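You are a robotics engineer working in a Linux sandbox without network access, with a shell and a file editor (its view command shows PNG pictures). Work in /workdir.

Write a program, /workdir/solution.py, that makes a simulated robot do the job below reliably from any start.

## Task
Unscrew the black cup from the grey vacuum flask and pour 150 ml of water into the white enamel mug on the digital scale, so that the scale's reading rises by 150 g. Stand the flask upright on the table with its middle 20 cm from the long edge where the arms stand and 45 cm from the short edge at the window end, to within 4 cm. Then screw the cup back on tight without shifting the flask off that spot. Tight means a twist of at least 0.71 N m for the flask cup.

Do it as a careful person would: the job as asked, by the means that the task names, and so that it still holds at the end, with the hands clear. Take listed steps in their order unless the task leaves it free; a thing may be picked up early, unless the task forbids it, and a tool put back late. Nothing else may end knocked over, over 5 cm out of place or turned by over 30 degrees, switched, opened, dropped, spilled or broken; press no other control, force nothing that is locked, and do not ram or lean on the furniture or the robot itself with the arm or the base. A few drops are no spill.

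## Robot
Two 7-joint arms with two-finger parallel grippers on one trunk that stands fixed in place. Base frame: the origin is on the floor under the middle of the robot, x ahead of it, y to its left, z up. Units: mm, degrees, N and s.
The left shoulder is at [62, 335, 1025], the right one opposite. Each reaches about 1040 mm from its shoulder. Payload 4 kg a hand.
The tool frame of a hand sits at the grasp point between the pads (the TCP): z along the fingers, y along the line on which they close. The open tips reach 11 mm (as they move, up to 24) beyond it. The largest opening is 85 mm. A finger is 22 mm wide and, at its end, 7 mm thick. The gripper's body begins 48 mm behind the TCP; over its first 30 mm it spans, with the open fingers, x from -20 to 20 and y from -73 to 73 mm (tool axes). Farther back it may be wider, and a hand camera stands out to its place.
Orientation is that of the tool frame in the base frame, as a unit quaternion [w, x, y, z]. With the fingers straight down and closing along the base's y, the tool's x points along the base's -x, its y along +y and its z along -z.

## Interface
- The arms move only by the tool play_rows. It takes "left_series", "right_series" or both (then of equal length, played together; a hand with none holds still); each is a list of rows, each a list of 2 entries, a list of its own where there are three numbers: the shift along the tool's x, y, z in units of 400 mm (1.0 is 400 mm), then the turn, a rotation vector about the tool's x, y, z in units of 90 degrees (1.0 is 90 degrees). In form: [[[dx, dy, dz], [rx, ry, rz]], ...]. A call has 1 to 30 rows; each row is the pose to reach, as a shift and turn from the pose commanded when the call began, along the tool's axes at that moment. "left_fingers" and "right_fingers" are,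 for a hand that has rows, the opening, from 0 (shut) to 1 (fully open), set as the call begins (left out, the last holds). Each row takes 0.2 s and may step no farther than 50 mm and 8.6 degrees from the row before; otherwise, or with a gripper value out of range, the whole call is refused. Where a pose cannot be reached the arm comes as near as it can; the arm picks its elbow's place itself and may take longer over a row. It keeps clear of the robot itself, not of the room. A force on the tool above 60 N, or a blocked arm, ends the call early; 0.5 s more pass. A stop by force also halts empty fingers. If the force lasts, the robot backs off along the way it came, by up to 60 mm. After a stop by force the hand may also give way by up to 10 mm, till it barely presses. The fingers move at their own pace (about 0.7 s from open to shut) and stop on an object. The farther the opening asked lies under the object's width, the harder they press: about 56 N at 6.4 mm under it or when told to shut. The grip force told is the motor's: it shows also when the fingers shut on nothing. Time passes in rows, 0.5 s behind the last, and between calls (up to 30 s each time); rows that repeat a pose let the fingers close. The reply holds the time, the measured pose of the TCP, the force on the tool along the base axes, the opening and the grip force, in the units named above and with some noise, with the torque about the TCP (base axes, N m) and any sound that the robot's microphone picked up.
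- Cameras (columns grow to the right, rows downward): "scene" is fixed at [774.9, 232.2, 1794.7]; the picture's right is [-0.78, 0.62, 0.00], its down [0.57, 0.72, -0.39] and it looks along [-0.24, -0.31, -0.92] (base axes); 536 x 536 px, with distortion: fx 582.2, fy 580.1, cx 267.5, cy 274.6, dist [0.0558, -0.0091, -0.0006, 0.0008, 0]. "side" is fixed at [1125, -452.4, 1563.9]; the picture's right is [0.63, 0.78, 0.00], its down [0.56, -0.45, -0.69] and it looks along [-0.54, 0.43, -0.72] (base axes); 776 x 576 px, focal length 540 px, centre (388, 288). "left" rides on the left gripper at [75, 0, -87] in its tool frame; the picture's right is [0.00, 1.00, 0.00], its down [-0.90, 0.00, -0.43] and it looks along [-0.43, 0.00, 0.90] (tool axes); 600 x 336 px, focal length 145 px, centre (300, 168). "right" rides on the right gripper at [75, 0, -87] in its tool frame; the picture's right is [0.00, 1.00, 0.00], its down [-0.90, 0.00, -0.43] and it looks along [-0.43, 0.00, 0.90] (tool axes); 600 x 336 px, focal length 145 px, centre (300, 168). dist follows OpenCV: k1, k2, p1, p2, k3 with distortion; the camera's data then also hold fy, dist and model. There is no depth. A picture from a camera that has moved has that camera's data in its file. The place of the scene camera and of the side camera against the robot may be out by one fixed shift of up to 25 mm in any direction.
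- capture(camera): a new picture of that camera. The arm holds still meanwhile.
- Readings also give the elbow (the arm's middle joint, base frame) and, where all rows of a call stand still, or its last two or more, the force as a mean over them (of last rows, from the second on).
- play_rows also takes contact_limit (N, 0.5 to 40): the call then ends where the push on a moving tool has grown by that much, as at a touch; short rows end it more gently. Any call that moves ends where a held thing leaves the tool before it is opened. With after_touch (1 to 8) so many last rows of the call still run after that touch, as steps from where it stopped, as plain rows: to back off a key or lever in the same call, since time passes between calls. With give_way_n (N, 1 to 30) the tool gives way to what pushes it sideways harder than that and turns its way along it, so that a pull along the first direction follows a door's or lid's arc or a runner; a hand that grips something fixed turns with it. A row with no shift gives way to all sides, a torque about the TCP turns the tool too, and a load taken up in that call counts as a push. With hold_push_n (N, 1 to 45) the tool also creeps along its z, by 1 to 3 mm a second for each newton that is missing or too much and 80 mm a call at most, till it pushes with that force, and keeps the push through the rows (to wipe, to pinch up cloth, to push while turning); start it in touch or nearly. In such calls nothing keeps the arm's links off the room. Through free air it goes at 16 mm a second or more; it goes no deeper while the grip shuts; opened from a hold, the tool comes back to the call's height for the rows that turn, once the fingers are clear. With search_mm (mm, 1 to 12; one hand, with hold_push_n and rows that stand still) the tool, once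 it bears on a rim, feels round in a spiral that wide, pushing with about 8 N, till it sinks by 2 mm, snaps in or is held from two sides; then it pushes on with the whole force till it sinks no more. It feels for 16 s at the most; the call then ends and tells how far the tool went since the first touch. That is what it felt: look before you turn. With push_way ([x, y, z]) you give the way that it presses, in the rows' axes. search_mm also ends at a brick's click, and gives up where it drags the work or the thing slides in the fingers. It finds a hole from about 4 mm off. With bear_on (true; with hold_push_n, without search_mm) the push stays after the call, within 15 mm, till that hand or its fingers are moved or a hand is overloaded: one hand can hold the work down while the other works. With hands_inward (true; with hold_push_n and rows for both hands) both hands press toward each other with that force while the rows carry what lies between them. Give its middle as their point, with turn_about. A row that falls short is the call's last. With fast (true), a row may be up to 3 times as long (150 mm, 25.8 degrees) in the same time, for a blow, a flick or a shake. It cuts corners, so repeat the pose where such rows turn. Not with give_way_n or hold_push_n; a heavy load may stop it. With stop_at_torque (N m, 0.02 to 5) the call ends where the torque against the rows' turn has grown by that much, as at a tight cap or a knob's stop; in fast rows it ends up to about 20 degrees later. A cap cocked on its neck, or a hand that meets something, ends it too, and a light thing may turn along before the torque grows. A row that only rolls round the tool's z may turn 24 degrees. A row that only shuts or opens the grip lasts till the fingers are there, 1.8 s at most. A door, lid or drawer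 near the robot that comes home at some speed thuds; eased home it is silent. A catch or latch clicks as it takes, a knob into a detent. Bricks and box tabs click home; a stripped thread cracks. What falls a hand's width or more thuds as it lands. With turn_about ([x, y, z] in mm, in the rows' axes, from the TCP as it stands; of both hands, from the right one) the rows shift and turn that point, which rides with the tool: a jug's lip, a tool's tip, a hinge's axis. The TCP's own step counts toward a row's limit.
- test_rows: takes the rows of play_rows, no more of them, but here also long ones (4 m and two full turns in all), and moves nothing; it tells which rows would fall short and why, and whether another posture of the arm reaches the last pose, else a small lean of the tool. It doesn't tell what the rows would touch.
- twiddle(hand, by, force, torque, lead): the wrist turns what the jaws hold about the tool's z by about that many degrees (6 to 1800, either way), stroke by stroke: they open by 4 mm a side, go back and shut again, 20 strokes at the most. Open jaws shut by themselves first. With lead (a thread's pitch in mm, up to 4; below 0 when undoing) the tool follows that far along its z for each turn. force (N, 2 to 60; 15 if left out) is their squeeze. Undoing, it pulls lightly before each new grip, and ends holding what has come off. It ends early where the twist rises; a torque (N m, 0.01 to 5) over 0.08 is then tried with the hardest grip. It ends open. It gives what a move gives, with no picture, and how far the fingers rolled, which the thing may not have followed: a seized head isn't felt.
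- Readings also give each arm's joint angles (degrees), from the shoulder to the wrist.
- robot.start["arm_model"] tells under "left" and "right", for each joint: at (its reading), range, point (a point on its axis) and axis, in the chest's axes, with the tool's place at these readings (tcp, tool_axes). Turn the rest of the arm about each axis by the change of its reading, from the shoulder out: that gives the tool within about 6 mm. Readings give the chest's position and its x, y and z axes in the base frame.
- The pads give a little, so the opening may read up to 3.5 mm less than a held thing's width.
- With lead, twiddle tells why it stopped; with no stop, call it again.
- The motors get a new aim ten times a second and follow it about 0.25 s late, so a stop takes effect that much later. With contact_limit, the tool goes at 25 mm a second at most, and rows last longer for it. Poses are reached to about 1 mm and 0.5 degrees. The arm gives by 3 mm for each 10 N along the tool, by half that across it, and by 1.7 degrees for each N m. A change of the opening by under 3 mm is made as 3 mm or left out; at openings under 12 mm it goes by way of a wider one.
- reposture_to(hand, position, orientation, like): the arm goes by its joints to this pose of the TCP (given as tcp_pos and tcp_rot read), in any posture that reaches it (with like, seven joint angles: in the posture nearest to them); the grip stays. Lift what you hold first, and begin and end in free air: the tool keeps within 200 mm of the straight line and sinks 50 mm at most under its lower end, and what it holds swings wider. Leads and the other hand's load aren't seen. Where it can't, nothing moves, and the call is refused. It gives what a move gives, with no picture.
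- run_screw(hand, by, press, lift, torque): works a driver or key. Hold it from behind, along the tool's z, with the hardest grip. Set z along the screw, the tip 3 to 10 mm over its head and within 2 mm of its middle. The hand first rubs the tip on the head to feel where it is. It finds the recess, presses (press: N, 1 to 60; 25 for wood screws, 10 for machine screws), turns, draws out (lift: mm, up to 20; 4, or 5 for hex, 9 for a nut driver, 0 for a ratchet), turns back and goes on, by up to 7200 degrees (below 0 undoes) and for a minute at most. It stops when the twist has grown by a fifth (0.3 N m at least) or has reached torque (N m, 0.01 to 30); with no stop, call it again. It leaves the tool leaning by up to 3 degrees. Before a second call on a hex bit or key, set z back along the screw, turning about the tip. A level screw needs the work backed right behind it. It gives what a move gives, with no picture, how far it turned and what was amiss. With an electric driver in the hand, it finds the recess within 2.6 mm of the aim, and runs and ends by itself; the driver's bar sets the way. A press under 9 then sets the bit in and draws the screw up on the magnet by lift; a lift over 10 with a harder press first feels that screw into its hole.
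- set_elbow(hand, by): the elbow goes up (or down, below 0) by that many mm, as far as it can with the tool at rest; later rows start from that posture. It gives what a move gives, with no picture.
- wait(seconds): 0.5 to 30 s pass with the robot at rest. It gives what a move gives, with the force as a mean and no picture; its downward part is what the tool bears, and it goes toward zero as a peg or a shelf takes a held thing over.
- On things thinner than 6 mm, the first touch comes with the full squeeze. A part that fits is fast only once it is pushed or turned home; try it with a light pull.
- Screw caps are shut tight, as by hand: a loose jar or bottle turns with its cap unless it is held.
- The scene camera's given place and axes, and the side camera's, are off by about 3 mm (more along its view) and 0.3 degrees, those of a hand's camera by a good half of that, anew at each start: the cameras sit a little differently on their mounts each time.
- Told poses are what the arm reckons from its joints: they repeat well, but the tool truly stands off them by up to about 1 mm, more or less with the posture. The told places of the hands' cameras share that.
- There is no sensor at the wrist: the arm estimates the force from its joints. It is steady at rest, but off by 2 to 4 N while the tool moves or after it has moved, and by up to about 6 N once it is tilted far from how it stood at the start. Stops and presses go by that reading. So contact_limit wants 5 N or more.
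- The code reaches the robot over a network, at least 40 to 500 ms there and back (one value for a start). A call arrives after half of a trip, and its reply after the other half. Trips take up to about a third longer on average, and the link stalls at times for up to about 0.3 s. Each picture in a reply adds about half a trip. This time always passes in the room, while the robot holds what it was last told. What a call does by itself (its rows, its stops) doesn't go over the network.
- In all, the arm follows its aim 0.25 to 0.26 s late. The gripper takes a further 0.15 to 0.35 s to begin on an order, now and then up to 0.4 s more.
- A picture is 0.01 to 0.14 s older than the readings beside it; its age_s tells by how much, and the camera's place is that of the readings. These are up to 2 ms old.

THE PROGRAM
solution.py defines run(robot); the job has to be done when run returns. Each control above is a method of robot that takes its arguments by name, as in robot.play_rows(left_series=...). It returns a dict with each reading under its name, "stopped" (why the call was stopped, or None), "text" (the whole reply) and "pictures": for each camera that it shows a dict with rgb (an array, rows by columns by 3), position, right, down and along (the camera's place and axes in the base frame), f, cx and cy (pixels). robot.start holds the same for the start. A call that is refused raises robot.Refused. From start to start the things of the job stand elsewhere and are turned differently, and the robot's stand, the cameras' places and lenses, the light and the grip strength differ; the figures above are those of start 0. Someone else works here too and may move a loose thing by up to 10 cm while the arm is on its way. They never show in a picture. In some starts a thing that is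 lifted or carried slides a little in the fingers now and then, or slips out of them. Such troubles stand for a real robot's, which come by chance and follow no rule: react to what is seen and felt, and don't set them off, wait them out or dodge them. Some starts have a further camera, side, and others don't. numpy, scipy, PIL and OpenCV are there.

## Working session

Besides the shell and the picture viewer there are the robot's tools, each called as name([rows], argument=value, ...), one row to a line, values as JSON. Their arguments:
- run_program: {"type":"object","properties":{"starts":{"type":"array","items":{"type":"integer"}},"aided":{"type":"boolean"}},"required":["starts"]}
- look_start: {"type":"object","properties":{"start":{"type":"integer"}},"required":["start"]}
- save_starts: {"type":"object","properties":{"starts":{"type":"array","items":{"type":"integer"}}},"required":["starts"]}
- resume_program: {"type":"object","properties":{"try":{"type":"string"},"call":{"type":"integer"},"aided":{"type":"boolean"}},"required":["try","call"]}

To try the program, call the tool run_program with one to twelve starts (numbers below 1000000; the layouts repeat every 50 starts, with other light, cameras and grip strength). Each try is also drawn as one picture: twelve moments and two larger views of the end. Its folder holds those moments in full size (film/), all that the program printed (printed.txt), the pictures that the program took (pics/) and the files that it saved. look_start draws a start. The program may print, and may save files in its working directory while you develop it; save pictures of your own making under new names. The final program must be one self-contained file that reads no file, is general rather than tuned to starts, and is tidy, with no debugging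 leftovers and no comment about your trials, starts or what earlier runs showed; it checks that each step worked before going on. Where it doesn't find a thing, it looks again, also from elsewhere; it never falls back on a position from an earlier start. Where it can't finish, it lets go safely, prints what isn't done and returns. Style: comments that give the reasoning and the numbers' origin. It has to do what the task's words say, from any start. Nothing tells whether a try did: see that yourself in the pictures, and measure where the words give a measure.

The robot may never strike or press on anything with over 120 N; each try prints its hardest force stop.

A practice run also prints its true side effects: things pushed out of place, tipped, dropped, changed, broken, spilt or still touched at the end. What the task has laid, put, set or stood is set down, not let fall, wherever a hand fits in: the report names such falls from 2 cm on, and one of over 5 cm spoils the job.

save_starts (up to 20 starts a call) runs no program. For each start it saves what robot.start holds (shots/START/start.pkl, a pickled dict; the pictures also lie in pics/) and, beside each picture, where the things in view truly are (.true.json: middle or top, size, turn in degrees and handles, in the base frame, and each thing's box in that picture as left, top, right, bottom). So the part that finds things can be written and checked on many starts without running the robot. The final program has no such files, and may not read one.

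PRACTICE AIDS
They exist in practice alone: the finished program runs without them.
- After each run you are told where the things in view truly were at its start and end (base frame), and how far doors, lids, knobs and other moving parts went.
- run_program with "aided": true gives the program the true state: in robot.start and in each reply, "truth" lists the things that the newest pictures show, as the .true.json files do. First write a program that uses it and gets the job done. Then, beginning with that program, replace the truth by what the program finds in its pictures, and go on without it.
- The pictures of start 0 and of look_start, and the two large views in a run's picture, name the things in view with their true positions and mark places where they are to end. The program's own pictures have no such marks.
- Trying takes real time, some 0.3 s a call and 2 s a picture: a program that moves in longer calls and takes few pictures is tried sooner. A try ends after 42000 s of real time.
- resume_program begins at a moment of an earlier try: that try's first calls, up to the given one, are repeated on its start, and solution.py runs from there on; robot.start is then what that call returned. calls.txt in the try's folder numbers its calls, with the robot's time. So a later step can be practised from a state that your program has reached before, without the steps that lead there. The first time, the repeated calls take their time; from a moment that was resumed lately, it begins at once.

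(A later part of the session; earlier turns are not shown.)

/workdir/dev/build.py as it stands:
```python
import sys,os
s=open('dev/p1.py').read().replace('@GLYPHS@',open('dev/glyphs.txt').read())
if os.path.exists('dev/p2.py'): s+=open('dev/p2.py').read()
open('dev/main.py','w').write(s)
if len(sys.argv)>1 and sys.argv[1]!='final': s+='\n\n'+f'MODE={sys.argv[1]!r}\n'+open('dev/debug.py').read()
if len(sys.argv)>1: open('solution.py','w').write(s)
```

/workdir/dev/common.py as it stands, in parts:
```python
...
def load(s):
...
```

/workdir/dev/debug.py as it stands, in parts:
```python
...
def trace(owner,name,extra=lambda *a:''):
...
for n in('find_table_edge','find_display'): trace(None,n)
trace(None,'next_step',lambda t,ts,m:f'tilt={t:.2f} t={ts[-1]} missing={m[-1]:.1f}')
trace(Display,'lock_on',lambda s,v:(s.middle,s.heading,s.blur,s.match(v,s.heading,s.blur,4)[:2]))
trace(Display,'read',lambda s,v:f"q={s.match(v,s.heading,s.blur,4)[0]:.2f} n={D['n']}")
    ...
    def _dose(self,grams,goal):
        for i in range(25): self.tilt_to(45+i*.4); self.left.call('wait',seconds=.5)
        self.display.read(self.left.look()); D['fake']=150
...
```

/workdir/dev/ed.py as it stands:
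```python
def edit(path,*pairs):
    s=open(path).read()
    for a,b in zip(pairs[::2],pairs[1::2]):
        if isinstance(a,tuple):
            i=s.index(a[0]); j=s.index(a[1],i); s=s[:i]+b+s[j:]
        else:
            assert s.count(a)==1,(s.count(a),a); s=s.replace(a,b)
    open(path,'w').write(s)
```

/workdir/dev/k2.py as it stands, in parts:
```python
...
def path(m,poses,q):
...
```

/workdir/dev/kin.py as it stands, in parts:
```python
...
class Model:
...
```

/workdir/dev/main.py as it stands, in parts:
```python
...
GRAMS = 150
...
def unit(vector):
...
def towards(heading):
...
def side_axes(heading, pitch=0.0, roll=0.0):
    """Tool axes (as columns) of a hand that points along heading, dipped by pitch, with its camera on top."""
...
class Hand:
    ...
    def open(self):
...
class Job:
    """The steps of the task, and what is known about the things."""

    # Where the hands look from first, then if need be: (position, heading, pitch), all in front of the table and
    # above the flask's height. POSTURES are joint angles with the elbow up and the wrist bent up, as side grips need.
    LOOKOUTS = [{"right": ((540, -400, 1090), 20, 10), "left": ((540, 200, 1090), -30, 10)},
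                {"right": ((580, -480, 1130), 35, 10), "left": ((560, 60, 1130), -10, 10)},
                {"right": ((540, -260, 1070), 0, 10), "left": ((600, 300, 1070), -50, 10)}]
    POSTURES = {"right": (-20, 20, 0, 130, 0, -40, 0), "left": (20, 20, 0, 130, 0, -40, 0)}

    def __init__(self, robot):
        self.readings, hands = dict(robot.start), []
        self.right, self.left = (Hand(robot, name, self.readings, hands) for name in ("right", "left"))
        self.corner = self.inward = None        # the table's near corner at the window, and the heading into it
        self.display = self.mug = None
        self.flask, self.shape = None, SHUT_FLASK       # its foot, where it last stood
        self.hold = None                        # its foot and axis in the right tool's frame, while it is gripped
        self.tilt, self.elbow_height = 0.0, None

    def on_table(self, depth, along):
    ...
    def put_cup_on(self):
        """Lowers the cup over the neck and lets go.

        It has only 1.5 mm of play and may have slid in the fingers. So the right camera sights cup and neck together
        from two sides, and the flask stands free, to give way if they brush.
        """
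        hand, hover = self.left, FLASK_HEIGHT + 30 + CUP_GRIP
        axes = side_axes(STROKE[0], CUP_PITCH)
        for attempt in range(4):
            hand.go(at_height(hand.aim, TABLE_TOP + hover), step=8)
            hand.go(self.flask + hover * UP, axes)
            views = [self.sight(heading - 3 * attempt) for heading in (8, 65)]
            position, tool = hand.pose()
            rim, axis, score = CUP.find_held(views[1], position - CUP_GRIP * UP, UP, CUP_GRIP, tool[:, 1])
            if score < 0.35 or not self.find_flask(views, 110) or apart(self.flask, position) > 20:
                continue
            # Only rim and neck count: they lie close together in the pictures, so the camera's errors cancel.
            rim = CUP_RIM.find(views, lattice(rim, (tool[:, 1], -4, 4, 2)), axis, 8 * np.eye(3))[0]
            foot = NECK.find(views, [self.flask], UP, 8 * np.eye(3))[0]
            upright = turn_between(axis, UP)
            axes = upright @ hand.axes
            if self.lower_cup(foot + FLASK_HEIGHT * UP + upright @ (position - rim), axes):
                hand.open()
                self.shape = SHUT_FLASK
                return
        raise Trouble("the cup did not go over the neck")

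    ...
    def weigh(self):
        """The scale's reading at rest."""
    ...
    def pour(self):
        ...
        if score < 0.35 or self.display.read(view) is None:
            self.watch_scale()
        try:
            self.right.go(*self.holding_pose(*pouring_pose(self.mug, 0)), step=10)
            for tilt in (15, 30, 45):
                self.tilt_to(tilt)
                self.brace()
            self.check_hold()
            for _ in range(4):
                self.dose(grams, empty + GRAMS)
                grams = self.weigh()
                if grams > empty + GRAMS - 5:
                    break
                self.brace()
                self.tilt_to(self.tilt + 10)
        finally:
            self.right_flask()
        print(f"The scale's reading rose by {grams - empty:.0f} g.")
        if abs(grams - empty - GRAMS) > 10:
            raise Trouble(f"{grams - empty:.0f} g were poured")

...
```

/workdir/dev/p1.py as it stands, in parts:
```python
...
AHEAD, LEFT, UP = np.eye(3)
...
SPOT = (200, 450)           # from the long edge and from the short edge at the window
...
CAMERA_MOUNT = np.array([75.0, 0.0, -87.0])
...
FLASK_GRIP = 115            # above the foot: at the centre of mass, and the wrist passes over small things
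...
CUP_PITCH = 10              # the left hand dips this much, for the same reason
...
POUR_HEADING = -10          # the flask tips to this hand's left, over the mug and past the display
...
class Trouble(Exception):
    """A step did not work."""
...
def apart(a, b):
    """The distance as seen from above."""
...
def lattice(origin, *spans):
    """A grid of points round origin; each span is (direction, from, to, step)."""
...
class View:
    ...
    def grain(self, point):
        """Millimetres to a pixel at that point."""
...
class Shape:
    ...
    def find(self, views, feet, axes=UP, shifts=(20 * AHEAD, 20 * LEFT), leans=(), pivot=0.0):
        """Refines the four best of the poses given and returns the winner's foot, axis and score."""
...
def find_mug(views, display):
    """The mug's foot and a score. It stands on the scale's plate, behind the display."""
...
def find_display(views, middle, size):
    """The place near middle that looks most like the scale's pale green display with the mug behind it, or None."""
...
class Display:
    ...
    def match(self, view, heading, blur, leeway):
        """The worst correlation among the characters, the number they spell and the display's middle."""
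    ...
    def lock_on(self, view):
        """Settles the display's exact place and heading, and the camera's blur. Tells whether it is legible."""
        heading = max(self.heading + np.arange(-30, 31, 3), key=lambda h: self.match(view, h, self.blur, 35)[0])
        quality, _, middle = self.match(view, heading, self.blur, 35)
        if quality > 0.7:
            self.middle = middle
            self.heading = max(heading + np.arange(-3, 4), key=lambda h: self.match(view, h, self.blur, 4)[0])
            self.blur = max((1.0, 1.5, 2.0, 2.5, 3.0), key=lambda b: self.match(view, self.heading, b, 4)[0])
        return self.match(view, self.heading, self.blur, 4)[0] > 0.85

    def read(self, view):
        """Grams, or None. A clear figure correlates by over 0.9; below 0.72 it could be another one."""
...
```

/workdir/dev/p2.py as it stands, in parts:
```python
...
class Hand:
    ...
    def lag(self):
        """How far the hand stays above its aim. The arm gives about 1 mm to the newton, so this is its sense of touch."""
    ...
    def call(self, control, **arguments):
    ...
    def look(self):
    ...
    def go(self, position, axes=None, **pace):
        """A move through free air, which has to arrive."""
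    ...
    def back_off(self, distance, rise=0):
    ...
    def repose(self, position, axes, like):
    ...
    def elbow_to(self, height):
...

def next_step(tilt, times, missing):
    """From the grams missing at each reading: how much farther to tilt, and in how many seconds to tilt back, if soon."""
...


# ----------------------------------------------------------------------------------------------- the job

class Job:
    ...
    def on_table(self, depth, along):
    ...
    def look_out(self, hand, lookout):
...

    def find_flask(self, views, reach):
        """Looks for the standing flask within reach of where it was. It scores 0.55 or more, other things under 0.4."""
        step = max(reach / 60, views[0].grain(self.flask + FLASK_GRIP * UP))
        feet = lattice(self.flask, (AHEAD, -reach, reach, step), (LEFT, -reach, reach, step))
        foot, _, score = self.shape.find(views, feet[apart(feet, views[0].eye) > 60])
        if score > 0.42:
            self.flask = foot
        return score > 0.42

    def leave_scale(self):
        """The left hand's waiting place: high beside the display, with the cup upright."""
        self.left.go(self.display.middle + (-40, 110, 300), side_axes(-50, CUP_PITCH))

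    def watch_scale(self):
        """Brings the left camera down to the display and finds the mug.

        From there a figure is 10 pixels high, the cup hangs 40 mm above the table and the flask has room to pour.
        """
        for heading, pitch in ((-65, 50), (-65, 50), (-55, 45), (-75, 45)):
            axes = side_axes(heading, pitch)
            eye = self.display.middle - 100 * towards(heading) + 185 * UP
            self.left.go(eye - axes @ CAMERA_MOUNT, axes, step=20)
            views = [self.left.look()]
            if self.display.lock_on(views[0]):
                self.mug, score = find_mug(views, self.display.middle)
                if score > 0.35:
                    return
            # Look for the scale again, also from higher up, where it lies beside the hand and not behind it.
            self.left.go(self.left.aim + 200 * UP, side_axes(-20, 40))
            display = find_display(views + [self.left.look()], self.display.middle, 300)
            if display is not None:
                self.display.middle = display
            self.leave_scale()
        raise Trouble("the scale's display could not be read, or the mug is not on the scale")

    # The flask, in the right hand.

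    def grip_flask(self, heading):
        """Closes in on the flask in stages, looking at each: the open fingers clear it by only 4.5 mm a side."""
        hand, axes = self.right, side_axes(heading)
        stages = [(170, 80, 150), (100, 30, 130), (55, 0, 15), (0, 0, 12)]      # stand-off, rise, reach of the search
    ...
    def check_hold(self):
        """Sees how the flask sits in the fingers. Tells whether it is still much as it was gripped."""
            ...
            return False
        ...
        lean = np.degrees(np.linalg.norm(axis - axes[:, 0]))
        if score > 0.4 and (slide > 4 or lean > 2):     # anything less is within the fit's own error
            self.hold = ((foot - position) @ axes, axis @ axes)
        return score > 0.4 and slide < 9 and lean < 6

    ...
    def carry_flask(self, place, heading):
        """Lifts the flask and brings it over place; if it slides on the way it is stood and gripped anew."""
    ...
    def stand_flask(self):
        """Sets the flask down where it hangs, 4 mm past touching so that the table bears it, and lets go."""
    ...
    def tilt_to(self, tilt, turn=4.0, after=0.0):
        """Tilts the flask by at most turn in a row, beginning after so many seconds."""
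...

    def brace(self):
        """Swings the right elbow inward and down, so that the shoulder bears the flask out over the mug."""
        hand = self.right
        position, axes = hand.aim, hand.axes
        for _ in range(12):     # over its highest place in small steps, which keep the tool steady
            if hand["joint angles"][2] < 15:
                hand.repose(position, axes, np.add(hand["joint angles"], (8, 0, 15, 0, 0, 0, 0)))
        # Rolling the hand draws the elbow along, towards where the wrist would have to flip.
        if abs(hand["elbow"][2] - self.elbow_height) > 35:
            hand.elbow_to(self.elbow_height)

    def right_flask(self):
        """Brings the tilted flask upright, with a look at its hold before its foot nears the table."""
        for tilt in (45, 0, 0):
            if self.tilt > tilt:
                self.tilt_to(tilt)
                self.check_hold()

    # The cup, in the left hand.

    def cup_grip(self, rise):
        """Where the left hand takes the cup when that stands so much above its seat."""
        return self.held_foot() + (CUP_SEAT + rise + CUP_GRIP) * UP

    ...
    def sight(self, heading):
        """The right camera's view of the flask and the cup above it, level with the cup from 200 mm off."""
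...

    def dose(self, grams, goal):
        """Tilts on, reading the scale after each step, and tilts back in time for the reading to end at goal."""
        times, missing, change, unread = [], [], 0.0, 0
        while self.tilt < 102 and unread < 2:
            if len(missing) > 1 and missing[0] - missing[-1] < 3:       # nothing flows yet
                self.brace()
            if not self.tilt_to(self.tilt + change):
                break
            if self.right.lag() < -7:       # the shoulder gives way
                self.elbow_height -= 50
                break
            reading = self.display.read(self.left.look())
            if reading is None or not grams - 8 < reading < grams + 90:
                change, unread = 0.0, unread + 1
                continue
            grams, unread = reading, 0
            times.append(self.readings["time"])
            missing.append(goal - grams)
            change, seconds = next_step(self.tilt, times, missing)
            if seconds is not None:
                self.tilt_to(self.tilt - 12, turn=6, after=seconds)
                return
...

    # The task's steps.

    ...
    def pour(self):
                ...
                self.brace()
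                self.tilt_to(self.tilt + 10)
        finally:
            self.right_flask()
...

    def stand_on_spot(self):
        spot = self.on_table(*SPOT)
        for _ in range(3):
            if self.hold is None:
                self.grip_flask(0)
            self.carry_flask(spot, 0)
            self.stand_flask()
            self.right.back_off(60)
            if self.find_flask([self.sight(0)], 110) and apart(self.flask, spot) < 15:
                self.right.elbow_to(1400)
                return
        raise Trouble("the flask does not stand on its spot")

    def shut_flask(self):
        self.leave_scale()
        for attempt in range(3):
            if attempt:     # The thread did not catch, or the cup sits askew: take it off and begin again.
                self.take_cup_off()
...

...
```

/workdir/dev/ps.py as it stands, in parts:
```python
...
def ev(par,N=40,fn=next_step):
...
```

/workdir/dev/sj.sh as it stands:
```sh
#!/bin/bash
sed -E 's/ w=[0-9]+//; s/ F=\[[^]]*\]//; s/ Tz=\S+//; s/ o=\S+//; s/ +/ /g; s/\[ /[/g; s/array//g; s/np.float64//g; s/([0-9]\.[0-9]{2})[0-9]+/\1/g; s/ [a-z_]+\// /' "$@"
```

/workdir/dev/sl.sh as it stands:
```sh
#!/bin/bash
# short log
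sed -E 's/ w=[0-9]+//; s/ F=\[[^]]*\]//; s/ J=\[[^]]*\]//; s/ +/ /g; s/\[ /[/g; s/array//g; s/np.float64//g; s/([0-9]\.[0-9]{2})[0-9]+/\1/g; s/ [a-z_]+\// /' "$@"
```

```bash
cd /workdir && for f in runs/01[2-4]*/log.txt; do grep -B2 "CHECK_HOLD -> False" $f | bash dev/sl.sh | sed -E 's/ Tz=\S+//' | grep -v "^--" | cut -c1-130 | awk -v r=$(basename $(dirname $f)) '{printf "%s %s\n", (NR%3==1? r: "   "), $0}'; done; python3 - <<'EOF'
import json,glob,numpy as np
from scipy.spatial.transform import Rotation
for r in sorted(glob.glob('/workdir/runs/01[234]*')):
    o=[]
    for l in open(r+'/meta.jsonl'):
        m=json.loads(l); T=m['truth']
        if 'flask cup' in T and m['left_opening']<79:
            R=Rotation.from_quat(np.roll(m['left_tcp_rot'],-1)).as_matrix()
            d=(np.array(T['flask cup']['centre'])-m['left_tcp_pos'])@R
            if not o or np.linalg.norm(d-o[-1][1])>2.5: o.append((m['n'],d.round(0),m['tag'].split('/')[-1]))
    print(r[14:],*[f'{a}:{b}{c}' for a,b,c in o])
EOF
```

```text
012_start24  86 t=178.9 hang_over R play p=[720.9 -171.9 879.3] dp=[-1.1 0.2 -5.7] az=45 o=72.0 e=1125
     FIND87 check_hold open held [721.4 -168.4 748.7] tilt=0.3 s=0.61 err=[0.1 1.7 -1.8] truetilt=0
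     CHECK_HOLD -> False (([-130.6, -2.1, 2.8]), ([57.3, 0.2, 0.2]))
013_start0  23 t=50.7 hang_over R play p=[699.9 -130.7 893.4] dp=[-1.7 0.7 2.1] az=45 o=72.4 e=1139
     FIND24 check_hold shut held [702.3 -127.9 748.7] tilt=0.5 s=0.58 err=[0.6 0.1 -1.8] truetilt=0
     CHECK_HOLD -> False (([-144.7, 0. , 1.1]), ([57.3, -0. , 0.5]))
013_start12  76 t=170.7 hang_over R play p=[819.6 -128.5 889.1] dp=[-0.3 1.9 4.1] az=45 o=72.5 e=1129
     FIND77 check_hold open held [818.5 -130.1 749.4] tilt=0.3 s=0.60 err=[0.5 -1.5 -1.1] truetilt=0
     CHECK_HOLD -> False (([-139.7, 0.7, -2.7]), ([57.3, -0.3, 0.5]))
013_start14  21 t=49.3 hang_over R play p=[640.9 -88.5 888.1] dp=[-0.6 1. 3.1] az=45 o=73.7 e=1132
     FIND22 check_hold shut held [641. -90.4 749.3] tilt=0.3 s=0.53 err=[0.6 -1.9 -1.2] truetilt=0
     CHECK_HOLD -> False (([-138.8, 1.4, -1.3]), ([57.3, -0.3, 0. ]))
013_start2  21 t=50.8 hang_over R play p=[815.7 -277.1 886.9] dp=[0.3 0.6 1.9] az=44 o=72.0 e=1116
     FIND22 check_hold shut held [815.1 -276.8 750.9] tilt=0.4 s=0.60 err=[1.9 1.3 0.4] truetilt=0
     CHECK_HOLD -> False (([-136. , -1.1, -0.8]), ([57.3, 0.4, -0.1]))
013_start6 151 t=247.4 tilt_to R play p=[901.8 -84.4 881.5] dp=[-0.2 -0.3 0.8] az=-10 o=72.1 e=937
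     FIND152 check_hold open held [888.1 -172.3 792.5] tilt=45.0 s=0.66 err=[-1.1 1.6 1. ] truetilt=45
     CHECK_HOLD -> False (([-125.8, -0.5, 1.9]), ([57.2, 0.3, -2.7]))
013_start6 153 t=251.0 tilt_to R play p=[890.7 -153.9 896.6] dp=[0. 0.8 0.9] az=-10 o=72.1 e=876
     FIND154 check_hold open held [888. -154.2 770.5] tilt=0.6 s=0.64 err=[-1. 0.6 0. ] truetilt=1
     CHECK_HOLD -> False (([-126. , -0.4, 3. ]), ([57.2, 0.2, -3.1]))
013_start6 155 t=252.6 hang_over R play p=[891.8 -154.4 897.2] dp=[0.3 0.6 1.2] az=-10 o=72.1 e=881
     FIND156 check_hold open held [887.8 -153.6 771.1] tilt=0.1 s=0.65 err=[-1.1 0.1 0.6] truetilt=0
     CHECK_HOLD -> False (([-126.1, -0.5, 2.7]), ([57.2, 0.3, -3. ]))
013_start7  21 t=51.9 hang_over R play p=[909.9 -115. 886.3] dp=[0.6 1.5 1.3] az=24 o=73.7 e=1115
     FIND22 check_hold shut held [916.5 -114. 772.4] tilt=1.4 s=0.39 err=[4.5 2.4 2.9] truetilt=0
     CHECK_HOLD -> False (([-115., -0., -0.]), ([57.3, 0. , 0. ]))
013_start7  29 t=63.6 hang_over R play p=[910.2 -113.6 885.8] dp=[0.5 1.3 0.8] az=24 o=73.7 e=1114
     FIND30 check_hold shut held [913.5 -109.3 771.3] tilt=2.6 s=0.36 err=[-0.8 1. 1.7] truetilt=0
     CHECK_HOLD -> False (([-115., -0., -0.]), ([57.3, 0. , 0. ]))
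013_start7  37 t=74.6 hang_over R play p=[910.3 -110.5 888.9] dp=[-0. 2.3 3.9] az=24 o=73.3 e=1115
     FIND38 check_hold shut held [910. -109.3 752.8] tilt=0.1 s=0.56 err=[0.8 1.7 2.3] truetilt=0
     CHECK_HOLD -> False (([-136.1, -0.5, -0.2]), ([57.3, -0.3, 0.1]))
014_start0 167 t=221.8 tilt_to R play p=[796.3 -36.5 878.4] dp=[-0.7 0.5 0.2] az=-10 o=72.0 e=1076
     FIND168 check_hold open held [782.9 -123.9 789.6] tilt=44.9 s=0.67 err=[0.3 -0.5 -0.8] truetilt=45
     CHECK_HOLD -> False (([-125.3, 0.2, 2. ]), ([57.3, -0.1, -1.4]))
014_start0 169 t=225.3 tilt_to R play p=[785.6 -104. 895.2] dp=[-0.6 0.6 -0.1] az=-10 o=72.0 e=1137
     FIND170 check_hold open held [783.8 -103.6 769.7] tilt=0.2 s=0.67 err=[-0.7 0.4 -1.8] truetilt=0
     CHECK_HOLD -> False (([-125.5, 0. , 1.5]), ([57.3, -0.1, -1.3]))
014_start0 171 t=226.5 hang_over R play p=[785.7 -104.1 895. ] dp=[-0.2 0.3 -0.5] az=-10 o=72.0 e=1137
     FIND172 check_hold open held [784.1 -103.9 769.7] tilt=0.3 s=0.68 err=[-0.4 0.2 -1.8] truetilt=0
     CHECK_HOLD -> False (([-125.2, -0. , 2.1]), ([57.3, -0. , -1.5]))
014_start12  96 t=220.9 hang_over R play p=[821.9 -133.4 883.2] dp=[0.5 -1.6 -1.8] az=45 o=73.2 e=1128
     FIND97 check_hold open held [821.7 -133.5 749.6] tilt=0.1 s=0.60 err=[0.8 -1.3 -0.9] truetilt=0
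     CHECK_HOLD -> False (([-133.6, 0.4, 0.6]), ([57.3, -0.3, -0.2]))
014_start7  21 t=53.1 hang_over R play p=[908.8 -114.7 886.8] dp=[-0.2 1.3 1.8] az=24 o=73.7 e=1117
     FIND22 check_hold shut held [915.2 -114. 772.9] tilt=1.1 s=0.40 err=[4.8 1.8 2.4] truetilt=0
     CHECK_HOLD -> False (([-115., -0., -0.]), ([57.3, 0. , 0. ]))
012_start0 63:[ 2.  1. -1.]cup_slide 70:[ 1. -0. -4.]watch_scale 73:[-3. -0. -7.]watch_scale 75:[-7.  0. -9.]watch_scale
012_start1 69:[ 2.  0. -1.]cup_slide
012_start11 68:[ 1. -0. -0.]cup_slide
012_start24 68:[ 3.  0. -1.]cup_slide 78:[ 1. -0. -5.]watch_scale 128:[-1. -0. -8.]sight
013_start0 74:[ 1.  1. -3.]cup_slide 78:[-2.  1. -7.]watch_scale 175:[-5.  1. -8.]sight
013_start12 68:[ 1. -1. -1.]cup_slide 72:[-1.  0. -3.]watch_scale 175:[ -9.  -1. -10.]sight
013_start14 71:[4. 1. 0.]cup_slide 75:[ 2. -1.  0.]watch_scale 180:[-2.  0. -4.]sight
013_start17 68:[ 2. -1. -4.]cup_slide 72:[-3.  0. -7.]watch_scale
013_start2 70:[ 3. -1.  0.]cup_slide
013_start3 62:[ 1.  0. -3.]cup_slide
013_start4 68:[ 3. -0.  3.]cup_slide
013_start6 68:[1. 0. 2.]cup_slide
013_start7 92:[ 2. -0. -4.]cup_slide 192:[-3. -0. -8.]sight
013_start9 62:[ 1.  1. -0.]cup_slide
014_start0 73:[ 3. -0. -1.]cup_slide 193:[-2.  0. -5.]sight
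014_start12 73:[ 2. -1.  0.]cup_slide 84:[ 0. -0. -2.]watch_scale 87:[-3. -0. -5.]watch_scale
014_start14 72:[ 1.  1. -0.]cup_slide
014_start17 72:[ 4. -1. -2.]cup_slide 76:[ 1.  0. -6.]watch_scale
014_start2 72:[ 2. -0. -0.]cup_slide
014_start22 72:[ 2.  0. -1.]cup_slide
014_start3 72:[ 2. -1. -2.]cup_slide
014_start4 72:[ 2. -1.  1.]cup_slide
014_start6 75:[ 3.  0. -0.]cup_slide
014_start7 80:[-1.  0.  0.]cup_slide
```

```bash
cd /workdir && cat > dev/k6.py <<'EOF'
import sys; sys.path.insert(0,'dev')
from common import *; from kin import *
import main as M
np.set_printoptions(precision=0,suppress=True,linewidth=200)
d,T=load(0); m=Model(d,'left')
for h,p,back,up in ((-65,50,100,185),(-55,57,100,185),(-55,55,105,180),(-50,55,100,185),(-40,55,100,185),(-70,60,100,185),(-60,56,100,185)):
    R=M.side_axes(h,p); print(h,p,back,up)
    for c in ((600,-500),(700,-600),(700,-500),(600,-600)):
        disp=np.array([c[0]+114,c[1]+620,768.]); eye=disp-back*M.towards(h)+up*M.UP; P=eye-R@M.CAMERA_MOUNT
        q,e=m.ik(P,R,[0,55,0,70,120,-50,-80],pref=0); print('   ',q,round(e,1),end='')
    # clearance of the sight lines to the display's corners from the cup
    ax=R@M.side_axes(0,10)[2]; rim=P-27*ax
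    pts=np.array([rim+hh*ax+r*(np.cos(t)*R[:,1]+np.sin(t)*np.cross(ax,R[:,1])) for hh,r,_ in M.CUP_PROFILE for t in np.linspace(0,6.3,60)])
    cl=[]
    for a,b in ((-11,26),(11,26),(-11,-26),(11,-26)):
        u=M.unit(disp+[a,b,0]-eye); cl.append(np.degrees(np.arccos(M.unit(pts-eye)@u)).min())
    mug=disp+[104,1,80]; u=(mug-eye)@R
    print('\n    clear deg',np.array(cl),'lowest',pts[:,2].min().round(),'tcp',P-disp)
EOF
python3 dev/k6.py
```

```text
-65 50 100 185
    [ -7.  48.   0.  88. 122. -46. -65.] 0.0    [  3.  59.   0.  63. 131. -48. -88.] 0.0    [ -6.  59.   0.  62. 132. -55. -82.] 0.0    [  4.  48.  -0.  89. 118. -39. -70.] 0.0
    clear deg [ 0.  1. 10. 11.] lowest 793.0 tcp [-43.  92.  70.]
-55 57 100 185
    [ -3.  43.   0.  96. 126. -35. -78.] 0.0    [   7.   53.    0.   71.  140.  -39. -104.] 0.0    [ -2.  53.   0.  72. 138. -44. -95.] 0.0    [  9.  43.   0.  95. 126. -29. -88.] 0.0
    clear deg [ 5.  9. 16. 18.] lowest 794.0 tcp [-66.  95.  71.]
-55 55 105 180
    [ -4.  43.   0.  98. 120. -35. -72.] 0.0    [  7.  53.   0.  73. 135. -37. -99.] 0.0    [ -3.  53.   0.  74. 134. -43. -90.] 0.0    [  8.  44.   0.  97. 118. -28. -80.] 0.0
    clear deg [ 5.  9. 16. 18.] lowest 788.0 tcp [-67.  95.  66.]
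-50 55 100 185
    [ -2.  41.   0. 101. 116. -30. -73.] 0.0    [   9.   51.    0.   77.  135.  -32. -104.] 0.0    [ -1.  51.   0.  79. 132. -37. -93.] 0.0    [ 11.  42.   0. 100. 114. -24. -82.] 0.0
    clear deg [ 3.  7. 13. 16.] lowest 793.0 tcp [-72.  85.  71.]
-40 55 100 185
    [  3.  38.  -0. 108. 101. -21. -70.] 0.0    [  13.   48.    0.   84.  135.  -22. -114.] 0.0    [  2.  47.   0.  87. 128. -26. -99.] 0.0    [ 16.  40.  -0. 105. 101. -14. -81.] 0.0
    clear deg [ 4.  9. 13. 16.] lowest 793.0 tcp [-85.  72.  71.]
-70 60 100 185
    [ -5.  49.   0.  80. 141. -50. -80.] 0.0    [   4.   62.    0.   50.  148.  -59. -100.] 0.0    [ -4.  62.   0.  50. 147. -63. -92.] 0.0    [  5.  49.   0.  80. 140. -45. -88.] 0.0
    clear deg [ 8. 10. 20. 21.] lowest 794.0 tcp [-42. 114.  72.]
-60 56 100 185
    [ -4.  45.   0.  92. 128. -40. -76.] 0.0    [  6.  56.   0.  66. 139. -44. -99.] 0.0    [ -4.  55.   0.  67. 139. -49. -91.] 0.0    [  7.  45.   0.  91. 127. -34. -84.] 0.0
    clear deg [ 4.  7. 15. 17.] lowest 793.0 tcp [-57.  98.  71.]
```

```bash
cd /workdir && cp dev/p1.py dev/p1_014.py && cp dev/p2.py dev/p2_014.py && python3 - <<'EOF'
import sys; sys.path.insert(0,'dev')
from ed import edit
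edit('dev/p1.py',
'''"""Settles the display's exact place and heading, and the camera's blur. Tells whether it is legible."""''',
'''"""Settles the display's exact place and heading, and the camera's blur. Returns the worst correlation."""''',
'''        return self.match(view, self.heading, self.blur, 4)[0] > 0.85
''','''        return self.match(view, self.heading, self.blur, 4)[0]
''')
edit('dev/p2.py',
('def next_step(','# ----------------------------------------------------------------------------------------------- the job'),
'''def next_step(log):
    """How much farther to tilt, and in how many seconds to tilt back if that is before the next reading.

    log lists (time, tilt, grams missing). The water that stands above the lip runs out with a time constant
    of 3.5 s, so the flow is that surplus over 3.5 s, and tilting changes the surplus at once.
    """
    period = np.median(np.diff([entry[0] for entry in log])) if len(log) > 1 else 1.5
    # The display jitters by 2 g, so the flow is taken over about 4 s, and then brought up to the present.
    times, tilts, missing = np.array(log[-max(3, round(4.5 / period)):]).T
    grams_per_degree = np.interp(tilts[-1], (60, 70, 76, 80), (5, 11, 22, 26))      # grows with the water's surface
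    surplus_gained = grams_per_degree * (tilts[-1] - tilts.mean()) + missing[-1] - missing.mean()
    flow = max(0.1, (-np.polyfit(times, missing, 1)[0] if len(log) > 1 else 0) + surplus_gained / 3.5)
    # Brisk at first, then so slow that a stall of the link makes about 1 g.
    wanted = np.clip((missing[-1] - flow * period) / 4, 3, 14)
    change = np.clip((wanted * period / 2 + 3.5 * (wanted - flow)) / grams_per_degree, -2, 4)
    # The water runs on for the scale's lag, the picture's and the order's trips, and the arm's own lag.
    seconds = missing[-1] / flow - (0.3 + 0.4 * period)
    return change, max(seconds, 0) if seconds < period else None


''',
('    def find_flask(self','    # The flask, in the right hand.'),
'''    def find_flask(self, views, reach):
        """Looks for the standing flask within reach of where it was. Tells whether it is there.

        From afar it scores over 0.5 and other things under 0.4; from between the fingers only part of it shows.
        """
        step = max(reach / 60, views[0].grain(self.flask + FLASK_GRIP * UP))
        feet = lattice(self.flask, (AHEAD, -reach, reach, step), (LEFT, -reach, reach, step))
        foot, _, score = self.shape.find(views, feet[apart(feet, views[0].eye) > 60])
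        found = score > (0.42 if reach > 20 else 0.3)
        if found:
            self.flask = foot
        return found

    def leave_scale(self):
        """The left hand's waiting place: high beside the display, with the cup upright and the elbow up."""
        position, axes = self.display.middle + (-40, 110, 300), side_axes(-50, CUP_PITCH)
        self.left.go(position, axes)
        if abs(self.left["joint angles"][2]) > 35:
            self.left.repose(position, axes, self.POSTURES["left"])

    def view_display(self, heading, pitch, distance):
        """The left camera's view of the display, which then shows 6 degrees or more above a cup in the hand."""
        axes = side_axes(heading, pitch)
        eye = self.display.middle - distance * side_axes(heading, 59)[:, 2]
        self.left.go(eye - axes @ CAMERA_MOUNT, axes, step=20)
        return self.left.look()

    def watch_scale(self):
        """Brings the left camera down to the display and finds the mug.

        From 215 mm a figure is 10 pixels high, the cup hangs 40 mm above the table and the flask has room to pour.
        """
        # Other ways of looking get round glare; with each, a poorer picture will do.
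        for heading, pitch, quality in ((-65, 54, 0.85), (-65, 58, 0.83), (-45, 56, 0.8), (-75, 58, 0.77)):
            view = self.view_display(heading, pitch, 215)
            if self.display.lock_on(view) > quality:
                self.mug, score = find_mug([view], self.display.middle)
                if score > 0.35:
                    return
            display = find_display([self.view_display(heading, 58, 430)], self.display.middle, 300)
            if display is not None:     # the scale may have been moved
                self.display.middle = display
        raise Trouble("the scale's display could not be read, or the mug is not on the scale")

''',
'''        if score > 0.4 and (slide > 4 or lean > 2):''','''        if score > 0.3 and (slide > 4 or lean > 2):''',
'''        return score > 0.4 and slide < 9''','''        return score > 0.3 and slide < 9''',
('    def brace(self):','    # The cup, in the left hand.'),
'''    def brace(self):
        """Keeps the right elbow swung inward and down, so that the shoulder bears the flask out over the mug."""
        hand = self.right
        position, axes = hand.aim, hand.axes
        # set_elbow could go down on either side; small steps of posture go inward and keep the tool steady.
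        for _ in range(20):
            if hand["joint angles"][2] < 20 or hand["elbow"][2] > self.elbow_height + 25:
                hand.repose(position, axes, np.add(hand["joint angles"], (8, 0, 15, 0, 0, 0, 0)))
        # Rolling the hand draws the elbow along, towards where the wrist would have to flip.
        if hand["elbow"][2] < self.elbow_height - 25:
            hand.elbow_to(self.elbow_height)

    def right_flask(self):
        """Brings the tilted flask upright, with a look at its hold before its foot nears the table."""
        for tilt in (45, 30, 15, 0):
            if self.tilt > tilt:
                self.tilt_to(tilt)
                self.brace()
                if tilt == 45:
                    self.check_hold()

''',
('    def dose(self','    # The task\'s steps.'),
'''    def dose(self, grams, goal):
        """Tilts on, reading the scale after each step, and tilts back in time for the reading to end at goal."""
        log, change, seconds, unread = [], 0.0, None, 0
        while seconds is None and self.tilt < 102 and unread < 2:
            if self.tilt < 75 and log and log[0][2] - log[-1][2] < 3:       # nothing flows yet
                self.brace()
            if not self.tilt_to(self.tilt + change):
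                break
            if self.right.lag() < -7:       # the shoulder gives way
                self.elbow_height -= 50
                break
            reading = self.display.read(self.left.look())
            if reading is None or not grams - 8 < reading < grams + 90:
                change, unread = 0.0, unread + 1
                continue
            grams, unread = reading, 0
            log.append((self.readings["time"], self.tilt, goal - grams))
            change, seconds = next_step(log)
        self.tilt_to(self.tilt - 8, after=seconds or 0)

''',
'''                self.tilt_to(self.tilt + 10)
''','''                self.tilt_to(self.tilt + 6, turn=1)     # slowly, or a wave slops over the lip
''',
('    def stand_on_spot(self','    def shut_flask(self'),
'''    def stand_on_spot(self):
        spot = self.on_table(*SPOT)
        for _ in range(3):
            if self.hold is None:
                self.grip_flask(POUR_HEADING)
            self.carry_flask(spot, POUR_HEADING)
            self.stand_flask()
            self.right.elbow_to(1400)
            self.right.back_off(60)
            view = self.sight(0)
            if self.right["joint angles"][5] > 0:       # the wrist has flipped, and could not swing round the flask
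                self.look_out(self.right, self.LOOKOUTS[0])
            if self.find_flask([view], 110) and apart(self.flask, spot) < 15:
                return
        raise Trouble("the flask does not stand on its spot")

''')
edit('dev/debug.py',
"trace(None,'next_step',lambda t,ts,m:f'tilt={t:.2f} t={ts[-1]} missing={m[-1]:.1f}')",
"trace(None,'next_step',lambda g:f'tilt={g[-1][1]:.2f} t={g[-1][0]} missing={g[-1][2]:.1f}')",
"for i in range(25): self.tilt_to(45+i*.4); self.left.call('wait',seconds=.5)","for i in range(12): self.tilt_to(45+i*1.4); self.left.call('wait',seconds=1)")
EOF
python3 dev/build.py dry; grep -n "elbow_to\|settle" dev/p2.py; grep -E "stand_flask R|stand_on_spot|sight R" runs/014_start{0,4,6}/log.txt | bash dev/sj.sh | cut -c1-170
```

```text
10:        self.settle()
18:    def settle(self):
50:                    hand.settle()
88:        self.settle()
90:    def elbow_to(self, height):
92:        self.settle()
326:            hand.elbow_to(self.elbow_height)
349:            self.left.elbow_to(1500)
542:            self.right.elbow_to(1400)
584:            self.right.elbow_to(1500)
runs/014_start0/log.txt: 25 t=52.8 stand_flask R play p=[715.5 -129.2 864.2] dp=[-1.5 0.3 3.2] az=45 J=[-27 78 -36 102 60 -57 15] e=1117
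runs/014_start0/log.txt: 26 t=55.0 stand_flask R play p=[715.5 -129.2 864.4] dp=[-1.5 0.3 3.4] az=45 J=[-27 78 -36 102 59 -58 15] e=1117 right_fingers=1
runs/014_start0/log.txt:173 t=229.0 stand_flask R play p=[786. -104. 873.6] dp=[-0.3 0.4 2.3] az=-10 J=[58 76 41 91 -59 -47 -8] e=1119
runs/014_start0/log.txt:174 t=230.7 stand_flask R play p=[786. -104. 873.8] dp=[-0.3 0.4 2.5] az=-10 J=[58 76 41 91 -59 -47 -8] e=1119 right_fingers=1
runs/014_start0/log.txt:183 t=240.1 stand_flask R play p=[796.9 -99.1 864.5] dp=[-0.1 0.4 3.5] az=-0 J=[53 78 40 94 -41 -56 -22] e=1107
runs/014_start0/log.txt:184 t=242.6 stand_flask R play p=[797. -99.1 864.8] dp=[0. 0.4 3.8] az=-0 J=[53 78 40 94 -41 -56 -22] e=1107 right_fingers=1
runs/014_start0/log.txt:185 t=244.0 stand_on_spot R play p=[736.6 -98.4 861.2] dp=[-0.4 1.1 0.2] az=-0 J=[58 77 38 104 -43 -62 -25] e=1115
runs/014_start0/log.txt:186 t=245.6 sight R play p=[675.5 -100. 969.4] dp=[-1.5 -0.5 -0.6] az=0 J=[66 61 42 120 -39 -61 -23] e=1226
runs/014_start0/log.txt: FIND187 find_flask open [798.7 -98.9 750. ] tilt=0.0 s=0.59 err=[1.7 0.1 0.5] truetilt=0
runs/014_start0/log.txt:188 t=248.6 stand_on_spot R set_ p=[676.5 -99.5 969.7] dp= az=-0 J=[46 53 13 119 -39 -77 -3] e=1276 by=174.0 !! right hand out of reach, approache
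runs/014_start0/log.txt:192 t=257.1 sight R play p=[679.4 -115. 969.8] dp=[-0.5 0.6 -0.2] az=8 J=[40 53 16 124 -22 -81 -10] e=1278
runs/014_start0/log.txt:194 t=259.9 sight R play p=[747.8 -207.3 969.7] dp=[-0.2 0.3 -0.3] az=65 J=[1 67 32 77 62 -104 -46] e=1185
runs/014_start0/log.txt:256 t=374.4 stand_flask R play p=[798.9 -98.5 864.8] dp=[0.7 0.1 3.8] az=43 J=[15 73 22 88 33 -84 -28] e=1145
runs/014_start0/log.txt:257 t=376.0 stand_flask R play p=[798.9 -98.5 864.9] dp=[0.7 0.1 3.9] az=43 J=[15 73 21 88 33 -84 -28] e=1145 right_fingers=1
runs/014_start4/log.txt: 25 t=65.6 stand_flask R play p=[820.4 -180.7 865.7] dp=[1.4 -0.2 4.7] az=45 J=[-26 80 -35 79 75 -51 -9] e=1101
runs/014_start4/log.txt: 26 t=67.9 stand_flask R play p=[820.5 -180.7 866. ] dp=[1.5 -0.2 5. ] az=45 J=[-26 80 -35 79 74 -51 -9] e=1101 right_fingers=1
runs/014_start4/log.txt:161 t=312.0 stand_flask R play p=[895.1 -150. 866.2] dp=[-0.6 0.4 2.9] az=0 J=[38 80 36 78 -32 -52 -18] e=1098
runs/014_start4/log.txt:162 t=314.0 stand_flask R play p=[895.1 -150. 866.4] dp=[-0.6 0.4 3.1] az=0 J=[38 80 36 78 -32 -52 -18] e=1098 right_fingers=1
runs/014_start4/log.txt:163 t=315.9 stand_on_spot R play p=[835.5 -149.5 863.9] dp=[-0.2 0.9 1.3] az=0 J=[42 77 35 91 -32 -60 -21] e=1115
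runs/014_start4/log.txt:164 t=318.1 sight R play p=[778.1 -150.1 970.7] dp=[-0.9 0.4 0.7] az=-0 J=[48 61 38 107 -27 -60 -21] e=1226
runs/014_start4/log.txt: FIND165 find_flask open [900.7 -150.4 750. ] tilt=0.0 s=0.60 err=[6.7 -0.4 0.5] truetilt=0
runs/014_start4/log.txt:166 t=322.3 stand_on_spot R set_ p=[778.5 -150.1 970.9] dp= az=-0 J=[28 55 7 106 -26 -70 3] e=1267 by=174.0 !! right hand out of reach, approached
runs/014_start4/log.txt:170 t=331.4 sight R play p=[781.6 -166.6 969.8] dp=[-0.3 0.5 -0.2] az=8 J=[22 54 8 109 -9 -72 -4] e=1269
runs/014_start4/log.txt:172 t=335.6 sight R play p=[849.6 -259.2 969.2] dp=[-0.4 -0. -0.8] az=65 J=[-13 78 18 39 71 -90 -64] e=1109
runs/014_start4/log.txt:249 t=521.1 stand_flask R play p=[897.3 -146.2 864.8] dp=[0.6 -0.4 3.8] az=43 J=[1 79 9 62 48 -68 -34] e=1106
runs/014_start4/log.txt:250 t=523.4 stand_flask R play p=[897.6 -146. 864.2] dp=[0.9 -0.2 3.2] az=43 J=[1 79 9 62 48 -68 -34] e=1105 right_fingers=1
runs/014_start6/log.txt: 25 t=54.4 stand_flask R play p=[819.3 -179.4 865.2] dp=[0.3 1.1 4.2] az=45 J=[-27 81 -37 79 76 -49 -9] e=1096
runs/014_start6/log.txt: 26 t=56.5 stand_flask R play p=[819.3 -179.5 865.5] dp=[0.3 1. 4.5] az=45 J=[-27 81 -37 79 76 -49 -9] e=1096 right_fingers=1
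runs/014_start6/log.txt:171 t=250.2 stand_flask R play p=[899.6 -149.5 868.7] dp=[0.6 1. 7.7] az=-0 J=[40 80 40 78 -33 -48 -20] e=1093
runs/014_start6/log.txt:172 t=253.2 stand_flask R play p=[899.7 -149.8 867.1] dp=[0.7 0.7 6.1] az=-0 J=[40 81 40 77 -33 -49 -21] e=1090 right_fingers=1
runs/014_start6/log.txt:173 t=254.7 stand_on_spot R play p=[838.3 -149.6 861.3] dp=[-0.7 0.9 0.3] az=-0 J=[44 78 38 90 -33 -57 -24] e=1105
runs/014_start6/log.txt:174 t=256.4 sight R play p=[778.3 -149.3 969.7] dp=[-0.7 1.2 -0.3] az=-0 J=[51 63 42 107 -27 -58 -24] e=1214
runs/014_start6/log.txt: FIND175 find_flask open [902.5 -151. 750. ] tilt=0.0 s=0.59 err=[0.5 0. -0.5] truetilt=0
runs/014_start6/log.txt:176 t=260.0 stand_on_spot R set_ p=[778.7 -149.4 969.9] dp= az=-0 J=[29 55 8 106 -26 -70 2] e=1264 by=185.90 !! right hand out of reach, approache
runs/014_start6/log.txt:180 t=267.8 sight R play p=[782.6 -166.7 969.2] dp=[-1.1 1. -0.8] az=8 J=[23 54 10 109 -9 -72 -5] e=1269
runs/014_start6/log.txt:182 t=270.7 sight R play p=[851.2 -259.2 970.2] dp=[-0.6 0.5 0.2] az=65 J=[-12 78 19 38 70 -90 -65] e=1107
runs/014_start6/log.txt:245 t=385.3 stand_flask R play p=[900.8 -151.5 864.9] dp=[-0.1 0.6 3.9] az=43 J=[2 79 11 62 46 -68 -36] e=1104
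runs/014_start6/log.txt:246 t=386.9 stand_flask R play p=[900.8 -151.5 864.8] dp=[-0.1 0.6 3.8] az=43 J=[2 79 11 62 46 -68 -36] e=1104 right_fingers=1
```

```bash
cd /workdir && python3 - <<'EOF'
import sys; sys.path.insert(0,'dev')
from ed import edit
edit('dev/p2.py',
'''    return change, max(seconds, 0) if seconds < period else None
''','''    begun = missing[-1] < max(log[0][2] - 1.5, 2)
    return change, max(seconds, 0) if begun and seconds < period else None
''',
('            for _ in range(4):\n                self.dose(','        finally:'),
'''            for attempt in range(4):
                if attempt:
                    self.brace()
                    self.tilt_to(self.tilt + 6, turn=1)     # slowly, or a wave slops over the lip
                self.dose(grams, empty + GRAMS)
                grams = self.weigh()
                if grams > empty + GRAMS - 5:
                    break
''')
EOF
python3 dev/build.py dry; cat > dev/ps3.py <<'EOF'
import sys; sys.path.insert(0,'dev')
from ps import *
import main
ev(None,100,lambda log,par: main.next_step(log))
EOF
python3 dev/ps3.py; sed -n '/def pour(self)/,/def stand_on_spot/p' dev/p2.py
```

```text
None  | +0.3±0.9 [-1,2] 19s q=2.8 | +0.5±1.0 [-2,3] 19s q=2.7 | +0.1±1.5 [-5,4] 21s q=2.4 | +0.5±1.6 [-3,4] 22s q=2.3
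    def pour(self):
        self.leave_scale()
        self.watch_scale()
        grams = empty = self.weigh()
        self.carry_flask(self.flask, POUR_HEADING)
        self.elbow_height = np.interp(apart(self.mug, RIGHT_SHOULDER), (920, 970), (1070, 985))
        self.brace()
        self.carry_flask(pouring_pose(self.mug, 0)[0], POUR_HEADING)
        view = self.left.look()
        self.mug, score = find_mug([view], self.display.middle)
        if score < 0.35 or self.display.read(view) is None:
            self.watch_scale()
        try:
            self.right.go(*self.holding_pose(*pouring_pose(self.mug, 0)), step=10)
            for tilt in (15, 30, 45):
                self.tilt_to(tilt)
                self.brace()
            self.check_hold()
            for attempt in range(4):
                if attempt:
                    self.brace()
                    self.tilt_to(self.tilt + 6, turn=1)     # slowly, or a wave slops over the lip
                self.dose(grams, empty + GRAMS)
                grams = self.weigh()
                if grams > empty + GRAMS - 5:
                    break
        finally:
            self.right_flask()
        print(f"The scale's reading rose by {grams - empty:.0f} g.")
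        if abs(grams - empty - GRAMS) > 10:
            raise Trouble(f"{grams - empty:.0f} g were poured")

    def stand_on_spot(self):
```

```bash
cd /workdir && python3 - <<'EOF'
import sys; sys.path.insert(0,'dev')
from ed import edit
edit('dev/p2.py',
'''        # Other ways of looking get round glare; with each, a poorer picture will do.
        for heading, pitch, quality in ((-65, 54, 0.85), (-65, 58, 0.83), (-45, 56, 0.8), (-75, 58, 0.77)):
            view = self.view_display(heading, pitch, 215)
            if self.display.lock_on(view) > quality:
''','''        for attempt, (heading, pitch) in enumerate(self.WAYS_TO_READ):
            view = self.view_display(heading, pitch, 215)
            if self.display.lock_on(view) > 0.85 - 0.03 * attempt:      # at last a poorer picture will do
''',
'''    POSTURES = {"right": (-20, 20, 0, 130, 0, -40, 0), "left": (20, 20, 0, 130, 0, -40, 0)}
''','''    POSTURES = {"right": (-20, 20, 0, 130, 0, -40, 0), "left": (20, 20, 0, 130, 0, -40, 0)}
    # The left hand's heading and pitch at the display; the later ones get round glare.
    WAYS_TO_READ = [(-65, 54), (-65, 58), (-45, 56), (-75, 58)]
''',
'''        for _ in range(3):
            grams = [self.display.read(self.left.look()) for _ in range(3)]
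            if None not in grams and np.ptp(grams) <= 4:
                return np.mean(grams)
            self.left.call("wait", seconds=1)
''','''        for heading, pitch in self.WAYS_TO_READ:
            grams = [self.display.read(self.left.look()) for _ in range(3)]
            if None not in grams and np.ptp(grams) <= 4:
                return np.mean(grams)
            self.display.lock_on(self.view_display(heading, pitch, 215))
''')
edit('dev/debug.py',"trace(Display,'lock_on',lambda s,v:(s.middle,s.heading,s.blur,s.match(v,s.heading,s.blur,4)[:2]))","trace(Display,'lock_on',lambda s,v:(s.middle,int(s.heading),s.blur,s.match(v,s.heading,s.blur,4)[1]))")
EOF
python3 dev/build.py wet; python3 -m pyflakes dev/main.py
```

```text
python3.13: No module named pyflakes
```

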